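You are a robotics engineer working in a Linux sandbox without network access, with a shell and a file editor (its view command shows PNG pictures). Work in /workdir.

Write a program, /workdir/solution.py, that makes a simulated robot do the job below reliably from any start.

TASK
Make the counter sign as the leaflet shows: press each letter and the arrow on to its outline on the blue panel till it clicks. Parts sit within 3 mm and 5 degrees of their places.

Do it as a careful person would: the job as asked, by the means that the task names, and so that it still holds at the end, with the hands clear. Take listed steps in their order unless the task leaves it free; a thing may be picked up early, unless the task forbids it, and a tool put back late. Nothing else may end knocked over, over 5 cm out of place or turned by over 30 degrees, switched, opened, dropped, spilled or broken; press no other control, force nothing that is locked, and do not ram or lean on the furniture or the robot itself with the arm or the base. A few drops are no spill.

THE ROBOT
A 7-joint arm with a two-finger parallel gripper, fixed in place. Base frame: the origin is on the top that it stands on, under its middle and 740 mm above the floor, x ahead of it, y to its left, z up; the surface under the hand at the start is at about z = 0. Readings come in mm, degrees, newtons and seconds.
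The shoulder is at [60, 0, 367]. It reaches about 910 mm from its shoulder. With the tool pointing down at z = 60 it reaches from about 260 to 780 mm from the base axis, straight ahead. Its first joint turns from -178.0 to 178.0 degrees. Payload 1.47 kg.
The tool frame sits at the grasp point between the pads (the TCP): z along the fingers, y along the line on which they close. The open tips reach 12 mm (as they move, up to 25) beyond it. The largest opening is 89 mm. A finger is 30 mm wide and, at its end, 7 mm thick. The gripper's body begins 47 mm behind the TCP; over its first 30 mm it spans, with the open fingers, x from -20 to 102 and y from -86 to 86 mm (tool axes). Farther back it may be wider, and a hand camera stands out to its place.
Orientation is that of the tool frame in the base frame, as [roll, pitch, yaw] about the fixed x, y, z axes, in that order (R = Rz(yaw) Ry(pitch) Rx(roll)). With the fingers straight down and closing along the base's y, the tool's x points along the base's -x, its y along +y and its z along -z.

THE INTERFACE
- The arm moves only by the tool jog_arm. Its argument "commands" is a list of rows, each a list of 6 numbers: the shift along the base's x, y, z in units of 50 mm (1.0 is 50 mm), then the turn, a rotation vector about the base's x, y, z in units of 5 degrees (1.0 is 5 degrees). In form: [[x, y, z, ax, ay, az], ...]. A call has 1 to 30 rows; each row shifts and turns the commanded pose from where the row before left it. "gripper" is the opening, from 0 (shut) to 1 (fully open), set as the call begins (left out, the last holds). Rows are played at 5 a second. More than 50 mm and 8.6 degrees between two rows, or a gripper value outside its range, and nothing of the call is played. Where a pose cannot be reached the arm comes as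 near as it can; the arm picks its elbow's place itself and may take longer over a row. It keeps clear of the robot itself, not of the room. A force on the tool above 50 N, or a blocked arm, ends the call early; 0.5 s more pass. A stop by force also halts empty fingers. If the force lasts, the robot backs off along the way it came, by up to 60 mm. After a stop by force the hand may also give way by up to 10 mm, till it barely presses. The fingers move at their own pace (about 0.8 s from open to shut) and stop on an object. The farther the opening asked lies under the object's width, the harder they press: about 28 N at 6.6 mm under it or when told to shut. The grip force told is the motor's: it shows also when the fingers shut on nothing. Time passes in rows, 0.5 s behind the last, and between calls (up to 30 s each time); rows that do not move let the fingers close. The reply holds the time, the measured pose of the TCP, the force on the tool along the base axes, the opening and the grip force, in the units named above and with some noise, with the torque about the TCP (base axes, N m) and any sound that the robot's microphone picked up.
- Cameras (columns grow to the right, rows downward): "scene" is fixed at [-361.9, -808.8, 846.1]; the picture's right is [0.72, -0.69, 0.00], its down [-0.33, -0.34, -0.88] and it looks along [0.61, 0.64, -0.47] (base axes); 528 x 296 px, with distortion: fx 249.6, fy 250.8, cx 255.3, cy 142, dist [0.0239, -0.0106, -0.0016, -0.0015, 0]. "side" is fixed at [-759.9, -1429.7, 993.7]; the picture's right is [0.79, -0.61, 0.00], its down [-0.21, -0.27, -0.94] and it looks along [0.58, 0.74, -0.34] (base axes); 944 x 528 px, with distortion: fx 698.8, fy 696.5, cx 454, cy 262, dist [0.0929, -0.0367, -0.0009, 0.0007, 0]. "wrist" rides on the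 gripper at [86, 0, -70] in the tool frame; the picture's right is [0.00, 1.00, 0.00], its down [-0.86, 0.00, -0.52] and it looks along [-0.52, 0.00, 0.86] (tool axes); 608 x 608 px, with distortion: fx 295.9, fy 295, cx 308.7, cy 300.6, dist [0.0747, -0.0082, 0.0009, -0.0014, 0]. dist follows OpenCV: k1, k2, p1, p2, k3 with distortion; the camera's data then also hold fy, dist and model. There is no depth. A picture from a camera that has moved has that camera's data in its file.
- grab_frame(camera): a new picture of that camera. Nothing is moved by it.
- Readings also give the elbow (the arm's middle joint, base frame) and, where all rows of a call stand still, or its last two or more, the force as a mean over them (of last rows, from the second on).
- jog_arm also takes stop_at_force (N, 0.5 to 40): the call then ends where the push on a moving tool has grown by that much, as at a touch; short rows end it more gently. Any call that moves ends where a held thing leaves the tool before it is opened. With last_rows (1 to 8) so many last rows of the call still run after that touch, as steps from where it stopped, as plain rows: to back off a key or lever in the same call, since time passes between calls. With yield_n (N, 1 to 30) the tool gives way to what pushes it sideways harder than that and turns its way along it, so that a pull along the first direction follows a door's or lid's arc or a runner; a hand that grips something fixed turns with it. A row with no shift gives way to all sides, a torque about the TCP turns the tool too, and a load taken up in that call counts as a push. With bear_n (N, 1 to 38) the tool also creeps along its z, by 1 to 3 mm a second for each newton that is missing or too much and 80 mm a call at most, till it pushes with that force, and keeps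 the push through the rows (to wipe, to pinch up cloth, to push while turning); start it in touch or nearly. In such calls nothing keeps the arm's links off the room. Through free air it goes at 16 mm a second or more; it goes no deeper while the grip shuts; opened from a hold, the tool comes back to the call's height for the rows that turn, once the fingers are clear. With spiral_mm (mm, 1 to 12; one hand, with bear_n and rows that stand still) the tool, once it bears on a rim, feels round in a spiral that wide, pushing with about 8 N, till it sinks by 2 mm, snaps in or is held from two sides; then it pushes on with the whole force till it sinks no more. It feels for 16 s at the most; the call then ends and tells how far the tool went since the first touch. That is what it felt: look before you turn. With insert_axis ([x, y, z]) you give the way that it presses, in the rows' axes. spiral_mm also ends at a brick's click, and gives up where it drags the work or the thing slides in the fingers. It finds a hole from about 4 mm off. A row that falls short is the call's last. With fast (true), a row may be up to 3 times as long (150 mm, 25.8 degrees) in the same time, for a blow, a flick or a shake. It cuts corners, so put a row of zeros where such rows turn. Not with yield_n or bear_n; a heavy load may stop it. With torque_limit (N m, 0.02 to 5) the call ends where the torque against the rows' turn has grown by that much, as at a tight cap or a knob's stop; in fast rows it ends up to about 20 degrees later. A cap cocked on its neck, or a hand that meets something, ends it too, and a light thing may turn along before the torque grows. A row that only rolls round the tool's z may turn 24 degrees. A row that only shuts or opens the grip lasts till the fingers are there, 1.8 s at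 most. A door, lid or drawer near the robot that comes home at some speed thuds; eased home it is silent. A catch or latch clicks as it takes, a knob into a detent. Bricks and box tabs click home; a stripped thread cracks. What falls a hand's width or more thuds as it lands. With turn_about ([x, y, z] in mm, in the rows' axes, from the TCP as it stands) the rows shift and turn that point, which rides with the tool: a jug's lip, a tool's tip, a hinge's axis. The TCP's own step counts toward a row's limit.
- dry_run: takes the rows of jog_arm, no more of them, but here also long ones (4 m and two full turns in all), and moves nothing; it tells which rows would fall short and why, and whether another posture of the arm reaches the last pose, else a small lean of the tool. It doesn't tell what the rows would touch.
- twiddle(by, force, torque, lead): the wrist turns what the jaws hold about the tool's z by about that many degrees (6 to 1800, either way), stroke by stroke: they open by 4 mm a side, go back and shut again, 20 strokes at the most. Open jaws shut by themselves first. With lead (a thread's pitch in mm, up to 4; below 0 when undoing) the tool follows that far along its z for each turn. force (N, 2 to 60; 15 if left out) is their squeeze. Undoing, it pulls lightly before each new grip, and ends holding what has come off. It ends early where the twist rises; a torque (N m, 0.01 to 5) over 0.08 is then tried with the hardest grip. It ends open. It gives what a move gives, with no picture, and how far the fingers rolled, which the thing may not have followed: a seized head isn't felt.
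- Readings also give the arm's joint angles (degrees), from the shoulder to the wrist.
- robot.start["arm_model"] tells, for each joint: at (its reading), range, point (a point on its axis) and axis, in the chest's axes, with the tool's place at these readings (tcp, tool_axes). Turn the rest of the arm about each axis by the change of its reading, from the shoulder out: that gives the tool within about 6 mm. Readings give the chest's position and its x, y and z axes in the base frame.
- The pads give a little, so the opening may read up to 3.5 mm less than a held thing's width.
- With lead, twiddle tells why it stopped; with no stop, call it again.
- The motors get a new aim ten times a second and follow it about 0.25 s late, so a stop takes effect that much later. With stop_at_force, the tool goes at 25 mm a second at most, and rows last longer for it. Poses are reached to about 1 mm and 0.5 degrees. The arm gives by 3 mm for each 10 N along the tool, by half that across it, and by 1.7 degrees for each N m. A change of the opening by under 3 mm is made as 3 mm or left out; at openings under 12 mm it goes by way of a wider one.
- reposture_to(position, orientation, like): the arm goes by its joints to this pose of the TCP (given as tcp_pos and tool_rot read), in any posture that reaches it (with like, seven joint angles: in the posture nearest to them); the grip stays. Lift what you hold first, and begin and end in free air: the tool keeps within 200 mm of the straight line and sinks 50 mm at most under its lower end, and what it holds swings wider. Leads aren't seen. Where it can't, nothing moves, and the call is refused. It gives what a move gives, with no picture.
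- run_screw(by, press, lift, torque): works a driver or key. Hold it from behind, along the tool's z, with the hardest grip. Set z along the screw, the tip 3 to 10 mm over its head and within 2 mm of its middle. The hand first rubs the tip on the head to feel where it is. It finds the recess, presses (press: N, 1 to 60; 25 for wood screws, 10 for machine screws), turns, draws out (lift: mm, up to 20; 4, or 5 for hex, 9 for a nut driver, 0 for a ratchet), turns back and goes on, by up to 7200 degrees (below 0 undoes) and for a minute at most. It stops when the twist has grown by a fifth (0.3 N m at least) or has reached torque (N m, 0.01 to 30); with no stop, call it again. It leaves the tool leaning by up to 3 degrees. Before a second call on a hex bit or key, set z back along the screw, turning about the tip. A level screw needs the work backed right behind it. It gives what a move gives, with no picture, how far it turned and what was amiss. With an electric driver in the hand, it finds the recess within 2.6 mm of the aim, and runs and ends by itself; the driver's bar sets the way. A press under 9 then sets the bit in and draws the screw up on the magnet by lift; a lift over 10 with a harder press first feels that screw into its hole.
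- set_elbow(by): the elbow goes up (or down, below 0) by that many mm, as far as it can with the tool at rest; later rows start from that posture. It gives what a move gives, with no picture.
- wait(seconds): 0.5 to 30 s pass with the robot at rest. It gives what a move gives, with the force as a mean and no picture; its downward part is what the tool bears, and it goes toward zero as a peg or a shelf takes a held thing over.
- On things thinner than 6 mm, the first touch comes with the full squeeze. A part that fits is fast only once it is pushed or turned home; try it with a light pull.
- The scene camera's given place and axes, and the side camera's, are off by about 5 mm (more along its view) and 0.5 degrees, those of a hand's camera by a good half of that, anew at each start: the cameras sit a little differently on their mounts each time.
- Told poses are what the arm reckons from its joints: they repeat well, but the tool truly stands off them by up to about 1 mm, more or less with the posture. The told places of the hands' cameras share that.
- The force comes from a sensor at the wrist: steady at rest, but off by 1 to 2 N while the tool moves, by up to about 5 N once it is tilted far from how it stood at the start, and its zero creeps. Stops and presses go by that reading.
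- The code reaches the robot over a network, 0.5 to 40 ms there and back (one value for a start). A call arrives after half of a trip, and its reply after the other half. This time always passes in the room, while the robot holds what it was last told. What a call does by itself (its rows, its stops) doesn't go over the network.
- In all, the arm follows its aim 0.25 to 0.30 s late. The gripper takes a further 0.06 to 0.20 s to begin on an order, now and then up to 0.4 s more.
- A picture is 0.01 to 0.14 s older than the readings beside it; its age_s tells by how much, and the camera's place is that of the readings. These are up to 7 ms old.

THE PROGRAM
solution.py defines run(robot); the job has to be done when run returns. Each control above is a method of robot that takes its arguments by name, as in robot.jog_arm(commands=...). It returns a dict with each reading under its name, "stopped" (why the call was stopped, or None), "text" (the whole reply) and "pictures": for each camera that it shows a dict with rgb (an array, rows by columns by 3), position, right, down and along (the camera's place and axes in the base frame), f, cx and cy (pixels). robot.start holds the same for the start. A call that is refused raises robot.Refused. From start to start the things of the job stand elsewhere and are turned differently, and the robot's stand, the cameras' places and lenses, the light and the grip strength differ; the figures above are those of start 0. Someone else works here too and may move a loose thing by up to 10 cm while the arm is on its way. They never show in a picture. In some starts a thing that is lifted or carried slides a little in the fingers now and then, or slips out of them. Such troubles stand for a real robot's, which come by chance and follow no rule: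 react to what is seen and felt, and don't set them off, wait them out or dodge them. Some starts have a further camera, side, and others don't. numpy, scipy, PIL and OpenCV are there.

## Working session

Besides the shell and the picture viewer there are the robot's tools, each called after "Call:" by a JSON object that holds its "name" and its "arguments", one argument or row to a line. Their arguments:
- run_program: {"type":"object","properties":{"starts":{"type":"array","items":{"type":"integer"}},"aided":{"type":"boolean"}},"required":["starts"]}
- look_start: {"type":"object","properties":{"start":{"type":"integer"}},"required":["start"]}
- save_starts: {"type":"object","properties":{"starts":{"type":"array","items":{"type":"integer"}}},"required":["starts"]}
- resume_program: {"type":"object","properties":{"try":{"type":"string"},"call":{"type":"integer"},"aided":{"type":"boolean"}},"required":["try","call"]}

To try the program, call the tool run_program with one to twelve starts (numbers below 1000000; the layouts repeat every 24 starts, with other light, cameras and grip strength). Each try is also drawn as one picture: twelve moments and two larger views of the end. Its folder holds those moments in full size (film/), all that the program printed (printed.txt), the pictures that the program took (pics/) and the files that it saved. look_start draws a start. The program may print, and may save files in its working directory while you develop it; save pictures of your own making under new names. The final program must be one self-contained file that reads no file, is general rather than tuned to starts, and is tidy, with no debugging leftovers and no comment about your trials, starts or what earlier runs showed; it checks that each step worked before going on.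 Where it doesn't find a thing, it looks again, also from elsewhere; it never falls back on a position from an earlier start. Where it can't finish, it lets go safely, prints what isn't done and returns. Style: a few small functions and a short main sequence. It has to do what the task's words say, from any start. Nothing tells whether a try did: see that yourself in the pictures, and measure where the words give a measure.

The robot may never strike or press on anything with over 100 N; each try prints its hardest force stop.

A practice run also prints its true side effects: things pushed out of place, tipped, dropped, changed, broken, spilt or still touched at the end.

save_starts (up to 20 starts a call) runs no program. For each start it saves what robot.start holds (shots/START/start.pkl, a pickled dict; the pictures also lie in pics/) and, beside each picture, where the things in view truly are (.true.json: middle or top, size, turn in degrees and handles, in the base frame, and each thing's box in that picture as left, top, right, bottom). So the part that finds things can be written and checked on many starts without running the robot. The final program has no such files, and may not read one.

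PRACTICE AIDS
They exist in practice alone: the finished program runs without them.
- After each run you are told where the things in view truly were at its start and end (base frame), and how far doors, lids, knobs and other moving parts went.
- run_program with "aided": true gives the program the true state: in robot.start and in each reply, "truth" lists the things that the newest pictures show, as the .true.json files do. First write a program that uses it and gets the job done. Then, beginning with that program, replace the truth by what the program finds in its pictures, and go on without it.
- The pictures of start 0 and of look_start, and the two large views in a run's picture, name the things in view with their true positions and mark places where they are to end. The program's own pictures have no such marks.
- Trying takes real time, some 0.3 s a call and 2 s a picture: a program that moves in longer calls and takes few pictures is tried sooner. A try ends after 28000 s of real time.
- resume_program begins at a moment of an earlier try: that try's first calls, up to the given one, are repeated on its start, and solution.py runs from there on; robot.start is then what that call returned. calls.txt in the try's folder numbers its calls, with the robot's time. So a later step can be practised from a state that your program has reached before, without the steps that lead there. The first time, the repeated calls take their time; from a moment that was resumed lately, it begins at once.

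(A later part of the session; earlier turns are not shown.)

Call:
{"name": "run_program", "arguments": {
  "starts": [1238,1243,1247,1228,1240,1236,1245,1232,1227,1244]
}}

```text
start 1238: the program ran to its end; ended at 439 s after 357 calls; force stops 0; side effects: none; picture: runs/029_start1238/film.png
truly, at the start (base frame, mm): blue sign panel middle [522.0, -112.0, 9.0], turned -53.0 degrees; letter p middle [754.0, -202.0, 17.0], turned 68.0 degrees; letter a middle [671.0, -281.0, 17.0], turned 120.0 degrees; letter y middle [285.0, 28.0, 17.0], turned -123.0 degrees; sign arrow middle [349.0, 153.0, 17.0], turned 140.0 degrees; letter h middle [808.0, -335.0, 17.0], turned 64.0 degrees; letter e middle [725.0, -404.0, 17.0], turned 61.0 degrees; letter r middle [273.0, 112.0, 17.0], turned 127.0 degrees; letter e middle [398.0, 104.0, 17.0], turned 124.0 degrees; counter sign leaflet middle [380.0, -340.0, 133.0], turned 132.0 degrees; left letter board middle [732.0, -290.0, 5.0], turned 127.0 degrees; right letter board middle [336.0, 108.0, 5.0], turned 132.0 degrees
truly, at the end (base frame, mm): blue sign panel middle [523.0, -112.0, 9.0], turned -53.0 degrees; letter p middle [497.0, -11.0, 20.0], turned -53.0 degrees; letter a middle [535.0, -62.0, 20.0], turned -53.0 degrees; letter y middle [574.0, -113.0, 20.0], turned -54.0 degrees; sign arrow middle [612.0, -165.0, 20.0], turned -53.0 degrees; letter h middle [433.0, -59.0, 20.0], turned -53.0 degrees; letter e middle [471.0, -110.0, 20.0], turned -53.0 degrees; letter r middle [510.0, -162.0, 20.0], turned -53.0 degrees; letter e middle [548.0, -212.0, 20.0], turned -53.0 degrees; counter sign leaflet middle [380.0, -340.0, 133.0], turned 132.0 degrees; left letter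 board middle [732.0, -290.0, 5.0], turned 127.0 degrees; right letter board middle [336.0, 108.0, 5.0], turned 132.0 degrees
truly, parts that move: brown spares carton left bottom flap turns from 90 (shut) to 0 (open) degrees: 0 at the start, 0 to 0 on the way, 0 at the end; brown spares carton back bottom flap turns from 90 (shut) to 0 (open) degrees: 0 at the start, 0 to 0 on the way, 0 at the end; brown spares carton right bottom flap turns from 90 (shut) to 0 (open) degrees: -0 at the start, -0 to -0 on the way, -0 at the end
arrow: the fingers met something beside it
The sign is made: all parts have clicked home.

start 1243: the program ran to its end; ended at 376 s after 322 calls; force stops 1, the hardest at 50 N; side effects: none; picture: runs/029_start1243/film.png
truly, at the start (base frame, mm): blue sign panel middle [502.0, -64.0, 9.0], turned 135.0 degrees; letter p middle [808.0, -274.0, 17.0], turned 36.0 degrees; letter a middle [615.0, -292.0, 17.0], turned 45.0 degrees; letter y middle [330.0, 59.0, 17.0], turned -15.0 degrees; sign arrow middle [289.0, 218.0, 17.0], turned 176.0 degrees; letter h middle [771.0, -204.0, 17.0], turned 141.0 degrees; letter e middle [680.0, -344.0, 17.0], turned -152.0 degrees; letter r middle [268.0, 121.0, 17.0], turned -59.0 degrees; letter e middle [407.0, 96.0, 16.0], turned 127.0 degrees; right letter board middle [308.0, 131.0, 5.0], turned 135.0 degrees; counter sign leaflet middle [321.0, -226.0, 133.0], turned 139.0 degrees
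truly, at the end (base frame, mm): blue sign panel middle [502.0, -64.0, 9.0], turned 135.0 degrees; letter p middle [542.0, -160.0, 20.0], turned 135.0 degrees; letter a middle [497.0, -115.0, 20.0], turned 136.0 degrees; letter y middle [451.0, -70.0, 20.0], turned 136.0 degrees; sign arrow middle [406.0, -24.0, 20.0], turned 135.0 degrees; letter h middle [599.0, -104.0, 20.0], turned 135.0 degrees; letter e middle [553.0, -58.0, 20.0], turned 135.0 degrees; letter r middle [507.0, -12.0, 20.0], turned 135.0 degrees; letter e middle [463.0, 32.0, 20.0], turned 135.0 degrees; counter sign leaflet middle [321.0, -226.0, 133.0], turned 139.0 degrees; left letter board middle [704.0, -260.0, 5.0], turned 139.0 degrees; right letter board middle [308.0, 131.0, 5.0], turned 135.0 degrees
truly, parts that move: brown spares carton left bottom flap turns from 90 (shut) to 0 (open) degrees: 0 at the start, 0 to 0 on the way, 0 at the end; brown spares carton front bottom flap turns from 90 (shut) to 0 (open) degrees: 0 at the start, 0 to 0 on the way, 0 at the end
The sign is made: all parts have clicked home.

start 1247: the program ran to its end; ended at 482 s after 392 calls; force stops 0; side effects: none; picture: runs/029_start1247/film.png
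truly, at the start (base frame, mm): blue sign panel middle [310.0, -400.0, 9.0], turned 90.0 degrees; letter p middle [399.0, -593.0, 15.0], turned -62.0 degrees; letter a middle [244.0, -643.0, 17.0], turned 93.0 degrees; letter y middle [208.0, -166.0, 13.0], turned -6.0 degrees; sign arrow middle [352.0, -50.0, 17.0], turned 106.0 degrees; letter h middle [382.0, -763.0, 17.0], turned 20.0 degrees; letter e middle [265.0, -738.0, 17.0], turned -138.0 degrees; letter r middle [362.0, -145.0, 17.0], turned 24.0 degrees; letter e middle [336.0, -217.0, 17.0], turned -73.0 degrees; right letter board middle [310.0, -125.0, 5.0], turned 90.0 degrees; counter sign leaflet middle [77.0, -479.0, 133.0], turned 95.0 degrees
truly, at the end (base frame, mm): blue sign panel middle [310.0, -400.0, 9.0], turned 90.0 degrees; letter p middle [270.0, -496.0, 20.0], turned 90.0 degrees; letter a middle [270.0, -432.0, 20.0], turned 90.0 degrees; letter y middle [270.0, -368.0, 20.0], turned 90.0 degrees; sign arrow middle [270.0, -304.0, 20.0], turned 90.0 degrees; letter h middle [350.0, -496.0, 20.0], turned -90.0 degrees; letter e middle [350.0, -432.0, 20.0], turned 90.0 degrees; letter r middle [350.0, -367.0, 20.0], turned 90.0 degrees; letter e middle [350.0, -304.0, 20.0], turned 90.0 degrees; counter sign leaflet middle [77.0, -479.0, 133.0], turned 95.0 degrees; left letter board middle [300.0, -668.0, 5.0], turned 88.0 degrees; right letter board middle [310.0, -125.0, 5.0], turned 90.0 degrees
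A: the part slipped out of the fingers
H: it cannot be seated as held
H: the part slipped out of the fingers
R: the fingers did not close on it
The sign is made: all parts have clicked home.

start 1228: the program ran to its end; ended at 398 s after 327 calls; force stops 0; side effects: none; picture: runs/029_start1228/film.png
truly, at the start (base frame, mm): blue sign panel middle [482.0, -151.0, 9.0], turned 47.0 degrees; letter p middle [661.0, -302.0, 17.0], turned 143.0 degrees; letter a middle [599.0, -364.0, 17.0], turned 128.0 degrees; letter y middle [293.0, -78.0, 17.0], turned 63.0 degrees; sign arrow middle [234.0, 115.0, 15.0], turned -127.0 degrees; letter h middle [733.0, -359.0, 17.0], turned -117.0 degrees; letter e middle [653.0, -460.0, 17.0], turned 154.0 degrees; letter r middle [211.0, -24.0, 17.0], turned -79.0 degrees; letter e middle [372.0, 18.0, 17.0], turned -101.0 degrees; right letter board middle [274.0, 1.0, 5.0], turned 144.0 degrees; counter sign leaflet middle [258.0, -326.0, 133.0], turned 136.0 degrees; left letter board middle [661.0, -364.0, 5.0], turned 135.0 degrees
truly, at the end (base frame, mm): blue sign panel middle [482.0, -151.0, 9.0], turned 47.0 degrees; letter p middle [387.0, -194.0, 20.0], turned 47.0 degrees; letter a middle [431.0, -147.0, 20.0], turned 47.0 degrees; letter y middle [474.0, -100.0, 20.0], turned 48.0 degrees; sign arrow middle [518.0, -53.0, 20.0], turned 47.0 degrees; letter h middle [445.0, -248.0, 20.0], turned -133.0 degrees; letter e middle [489.0, -202.0, 20.0], turned 47.0 degrees; letter r middle [533.0, -154.0, 20.0], turned 47.0 degrees; letter e middle [576.0, -108.0, 20.0], turned 47.0 degrees; counter sign leaflet middle [258.0, -326.0, 133.0], turned 136.0 degrees; right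 letter board middle [274.0, 1.0, 5.0], turned 144.0 degrees; left letter board middle [661.0, -364.0, 5.0], turned 135.0 degrees
truly, parts that move: brown spares carton front bottom flap turns from 90 (shut) to 0 (open) degrees: 0 at the start, 0 to 0 on the way, 0 at the end
The sign is made: all parts have clicked home.

start 1240: the program ran to its end; ended at 467 s after 366 calls; force stops 0; side effects: none; picture: runs/029_start1240/film.png
truly, at the start (base frame, mm): blue sign panel middle [506.0, -139.0, 9.0], turned -42.0 degrees; letter p middle [694.0, -324.0, 17.0], turned -44.0 degrees; letter a middle [617.0, -407.0, 17.0], turned -80.0 degrees; letter y middle [264.0, -115.0, 14.0], turned -58.0 degrees; sign arrow middle [279.0, 88.0, 17.0], turned -112.0 degrees; letter h middle [766.0, -363.0, 17.0], turned -5.0 degrees; letter e middle [693.0, -471.0, 17.0], turned 77.0 degrees; letter r middle [219.0, 15.0, 17.0], turned 129.0 degrees; letter e middle [344.0, 12.0, 17.0], turned 126.0 degrees; counter sign leaflet middle [349.0, -392.0, 133.0], turned 136.0 degrees; left letter board middle [669.0, -369.0, 5.0], turned 138.0 degrees; right letter board middle [282.0, 13.0, 5.0], turned 134.0 degrees
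truly, at the end (base frame, mm): blue sign panel middle [506.0, -139.0, 9.0], turned -42.0 degrees; letter p middle [462.0, -44.0, 20.0], turned -42.0 degrees; letter a middle [510.0, -88.0, 20.0], turned -43.0 degrees; letter y middle [557.0, -131.0, 20.0], turned -43.0 degrees; sign arrow middle [605.0, -174.0, 20.0], turned -43.0 degrees; letter h middle [409.0, -104.0, 20.0], turned 138.0 degrees; letter e middle [456.0, -147.0, 20.0], turned -42.0 degrees; letter r middle [504.0, -191.0, 20.0], turned -42.0 degrees; letter e middle [550.0, -233.0, 20.0], turned -42.0 degrees; counter sign leaflet middle [349.0, -392.0, 133.0], turned 136.0 degrees; right letter board middle [282.0, 13.0, 5.0], turned 134.0 degrees; left letter board middle [669.0, -369.0, 5.0], turned 138.0 degrees
R: the part slipped out of the fingers
R: the fingers met something beside it
The sign is made: all parts have clicked home.

start 1236: the program ran to its end; ended at 396 s after 331 calls; force stops 0; side effects: none; picture: runs/029_start1236/film.png
truly, at the start (base frame, mm): blue sign panel middle [483.0, -97.0, 9.0], turned -40.0 degrees; letter p middle [688.0, -270.0, 17.0], turned 62.0 degrees; letter a middle [580.0, -319.0, 17.0], turned -2.0 degrees; letter y middle [234.0, -16.0, 14.0], turned -60.0 degrees; sign arrow middle [278.0, 176.0, 17.0], turned -101.0 degrees; letter h middle [764.0, -312.0, 17.0], turned -21.0 degrees; letter e middle [644.0, -395.0, 17.0], turned -161.0 degrees; letter r middle [209.0, 96.0, 17.0], turned 130.0 degrees; letter e middle [334.0, 95.0, 17.0], turned 127.0 degrees; counter sign leaflet middle [263.0, -242.0, 133.0], turned 134.0 degrees
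truly, at the end (base frame, mm): blue sign panel middle [483.0, -97.0, 9.0], turned -40.0 degrees; letter p middle [435.0, -5.0, 20.0], turned -40.0 degrees; letter a middle [484.0, -46.0, 20.0], turned -40.0 degrees; letter y middle [533.0, -87.0, 20.0], turned -40.0 degrees; sign arrow middle [582.0, -128.0, 20.0], turned -40.0 degrees; letter h middle [383.0, -66.0, 20.0], turned 140.0 degrees; letter e middle [432.0, -107.0, 20.0], turned -40.0 degrees; letter r middle [482.0, -149.0, 20.0], turned -40.0 degrees; letter e middle [531.0, -189.0, 20.0], turned -40.0 degrees; counter sign leaflet middle [263.0, -242.0, 133.0], turned 134.0 degrees; right letter board middle [272.0, 95.0, 5.0], turned 135.0 degrees; left letter board middle [674.0, -311.0, 5.0], turned 127.0 degrees
truly, parts that move: brown spares carton back bottom flap turns from 90 (shut) to 0 (open) degrees: 0 at the start, 0 to 0 on the way, 0 at the end; brown spares carton left bottom flap turns from 90 (shut) to 0 (open) degrees: 0 at the start, 0 to 0 on the way, 0 at the end; brown spares carton front bottom flap turns from 90 (shut) to 0 (open) degrees: 0 at the start, 0 to 0 on the way, 0 at the end
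The sign is made: all parts have clicked home.

start 1245: the program ran to its end; ended at 442 s after 344 calls; force stops 0; side effects: none; picture: runs/029_start1245/film.png
truly, at the start (base frame, mm): blue sign panel middle [458.0, -80.0, 9.0], turned 133.0 degrees; letter p middle [666.0, -198.0, 17.0], turned 122.0 degrees; letter a middle [572.0, -317.0, 17.0], turned -14.0 degrees; letter y middle [226.0, 0.0, 17.0], turned -108.0 degrees; sign arrow middle [217.0, 179.0, 17.0], turned -42.0 degrees; letter h middle [744.0, -317.0, 17.0], turned -66.0 degrees; letter e middle [706.0, -383.0, 15.0], turned 128.0 degrees; letter r middle [190.0, 97.0, 17.0], turned 126.0 degrees; letter e middle [260.0, 72.0, 17.0], turned -75.0 degrees; counter sign leaflet middle [282.0, -279.0, 133.0], turned 137.0 degrees; right letter board middle [253.0, 92.0, 5.0], turned 131.0 degrees; left letter board middle [656.0, -299.0, 5.0], turned 131.0 degrees
truly, at the end (base frame, mm): blue sign panel middle [458.0, -80.0, 9.0], turned 133.0 degrees; letter p middle [493.0, -178.0, 20.0], turned 133.0 degrees; letter a middle [450.0, -131.0, 20.0], turned 133.0 degrees; letter y middle [407.0, -84.0, 20.0], turned 133.0 degrees; sign arrow middle [363.0, -36.0, 20.0], turned 132.0 degrees; letter h middle [552.0, -124.0, 20.0], turned -47.0 degrees; letter e middle [509.0, -77.0, 20.0], turned 133.0 degrees; letter r middle [465.0, -29.0, 20.0], turned 133.0 degrees; letter e middle [422.0, 18.0, 20.0], turned 132.0 degrees; counter sign leaflet middle [282.0, -279.0, 133.0], turned 137.0 degrees; right letter board middle [253.0, 92.0, 5.0], turned 131.0 degrees; left letter board middle [656.0, -299.0, 5.0], turned 131.0 degrees
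truly, parts that move: brown spares carton left bottom flap turns from 90 (shut) to 0 (open) degrees: 0 at the start, 0 to 0 on the way, 0 at the end; brown spares carton front bottom flap turns from 90 (shut) to 0 (open) degrees: 0 at the start, 0 to 0 on the way, 0 at the end; brown spares carton back bottom flap turns from 90 (shut) to 0 (open) degrees: 0 at the start, 0 to 0 on the way, 0 at the end
H: the fingers did not close on it
The sign is made: all parts have clicked home.

start 1232: the program ran to its end; ended at 425 s after 349 calls; force stops 0; side effects: none; picture: runs/029_start1232/film.png
truly, at the start (base frame, mm): blue sign panel middle [520.0, -48.0, 9.0], turned 150.0 degrees; letter p middle [725.0, -176.0, 17.0], turned 166.0 degrees; letter a middle [640.0, -273.0, 17.0], turned 134.0 degrees; letter y middle [285.0, 27.0, 18.0], turned -170.0 degrees; sign arrow middle [359.0, 205.0, 17.0], turned 37.0 degrees; letter h middle [808.0, -284.0, 16.0], turned -151.0 degrees; letter e middle [715.0, -299.0, 17.0], turned 80.0 degrees; letter r middle [245.0, 132.0, 17.0], turned 130.0 degrees; letter e middle [370.0, 131.0, 17.0], turned 127.0 degrees; counter sign leaflet middle [307.0, -244.0, 133.0], turned 134.0 degrees; right letter board middle [308.0, 131.0, 5.0], turned 135.0 degrees; left letter board middle [702.0, -267.0, 5.0], turned 141.0 degrees
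truly, at the end (base frame, mm): blue sign panel middle [520.0, -48.0, 9.0], turned 150.0 degrees; letter p middle [583.0, -131.0, 20.0], turned 150.0 degrees; letter a middle [527.0, -99.0, 20.0], turned 151.0 degrees; letter y middle [472.0, -67.0, 20.0], turned 150.0 degrees; sign arrow middle [416.0, -35.0, 20.0], turned 150.0 degrees; letter h middle [623.0, -62.0, 20.0], turned 150.0 degrees; letter e middle [567.0, -30.0, 20.0], turned 150.0 degrees; letter r middle [511.0, 3.0, 20.0], turned 150.0 degrees; letter e middle [456.0, 34.0, 20.0], turned 150.0 degrees; counter sign leaflet middle [307.0, -244.0, 133.0], turned 134.0 degrees; right letter board middle [308.0, 131.0, 5.0], turned 135.0 degrees; left letter board middle [702.0, -267.0, 5.0], turned 141.0 degrees
H: it cannot be seated as held
The sign is made: all parts have clicked home.

start 1227: the program ran to its end; ended at 459 s after 361 calls; force stops 0; side effects: none; picture: runs/029_start1227/film.png
truly, at the start (base frame, mm): blue sign panel middle [583.0, -85.0, 9.0], turned 34.0 degrees; letter p middle [728.0, -225.0, 17.0], turned 137.0 degrees; letter a middle [658.0, -304.0, 17.0], turned -62.0 degrees; letter y middle [335.0, -14.0, 17.0], turned 74.0 degrees; sign arrow middle [360.0, 168.0, 17.0], turned 114.0 degrees; letter h middle [806.0, -347.0, 15.0], turned 152.0 degrees; letter e middle [735.0, -385.0, 17.0], turned 158.0 degrees; letter r middle [286.0, 69.0, 17.0], turned 92.0 degrees; letter e middle [432.0, 108.0, 17.0], turned -38.0 degrees; counter sign leaflet middle [351.0, -284.0, 133.0], turned 129.0 degrees; right letter board middle [338.0, 78.0, 5.0], turned 133.0 degrees; left letter board middle [721.0, -287.0, 5.0], turned 129.0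 degrees
truly, at the end (base frame, mm): blue sign panel middle [583.0, -85.0, 9.0], turned 34.0 degrees; letter p middle [481.0, -106.0, 20.0], turned 34.0 degrees; letter a middle [534.0, -70.0, 20.0], turned 34.0 degrees; letter y middle [587.0, -34.0, 20.0], turned 34.0 degrees; sign arrow middle [640.0, 2.0, 20.0], turned 34.0 degrees; letter h middle [526.0, -172.0, 20.0], turned 34.0 degrees; letter e middle [579.0, -136.0, 20.0], turned 34.0 degrees; letter r middle [633.0, -100.0, 20.0], turned 34.0 degrees; letter e middle [685.0, -64.0, 20.0], turned 34.0 degrees; left letter board middle [721.0, -287.0, 5.0], turned 129.0 degrees; counter sign leaflet middle [351.0, -284.0, 133.0], turned 129.0 degrees; right letter board middle [338.0, 78.0, 5.0], turned 133.0 degrees
truly, parts that move: brown spares carton left bottom flap turns from 90 (shut) to 0 (open) degrees: 0 at the start, 0 to 0 on the way, 0 at the end; brown spares carton back bottom flap turns from 90 (shut) to 0 (open) degrees: 0 at the start, 0 to 0 on the way, 0 at the end; brown spares carton front bottom flap turns from 90 (shut) to 0 (open) degrees: 0 at the start, 0 to 0 on the way, 0 at the end
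P: the part slipped out of the fingers
The sign is made: all parts have clicked home.

start 1244: the program ran to its end; ended at 470 s after 371 calls; force stops 0; side effects: none; picture: runs/029_start1244/film.png
truly, at the start (base frame, mm): blue sign panel middle [537.0, -99.0, 9.0], turned 135.0 degrees; letter p middle [672.0, -235.0, 17.0], turned -66.0 degrees; letter a middle [631.0, -317.0, 17.0], turned 179.0 degrees; letter y middle [280.0, 25.0, 17.0], turned 94.0 degrees; sign arrow middle [327.0, 135.0, 17.0], turned -31.0 degrees; letter h middle [768.0, -306.0, 17.0], turned 4.0 degrees; letter e middle [708.0, -405.0, 15.0], turned -135.0 degrees; letter r middle [248.0, 121.0, 17.0], turned 120.0 degrees; letter e middle [396.0, 73.0, 17.0], turned 48.0 degrees; counter sign leaflet middle [357.0, -275.0, 133.0], turned 134.0 degrees; right letter board middle [310.0, 109.0, 5.0], turned 125.0 degrees
truly, at the end (base frame, mm): blue sign panel middle [536.0, -100.0, 9.0], turned 135.0 degrees; letter p middle [575.0, -197.0, 20.0], turned 135.0 degrees; letter a middle [530.0, -151.0, 20.0], turned 135.0 degrees; letter y middle [485.0, -106.0, 20.0], turned 136.0 degrees; sign arrow middle [439.0, -60.0, 20.0], turned 135.0 degrees; letter h middle [632.0, -140.0, 20.0], turned -45.0 degrees; letter e middle [587.0, -95.0, 20.0], turned 135.0 degrees; letter r middle [541.0, -49.0, 20.0], turned 135.0 degrees; letter e middle [496.0, -4.0, 20.0], turned 135.0 degrees; counter sign leaflet middle [357.0, -275.0, 133.0], turned 134.0 degrees; left letter board middle [732.0, -294.0, 5.0], turned 135.0 degrees; right letter board middle [310.0, 109.0, 5.0], turned 125.0 degrees
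P: the part slipped out of the fingers
arrow: it cannot be seated as held
arrow: there is no room to lay it down
arrow: there is no room to lay it down
The sign is made: all parts have clicked home.
```

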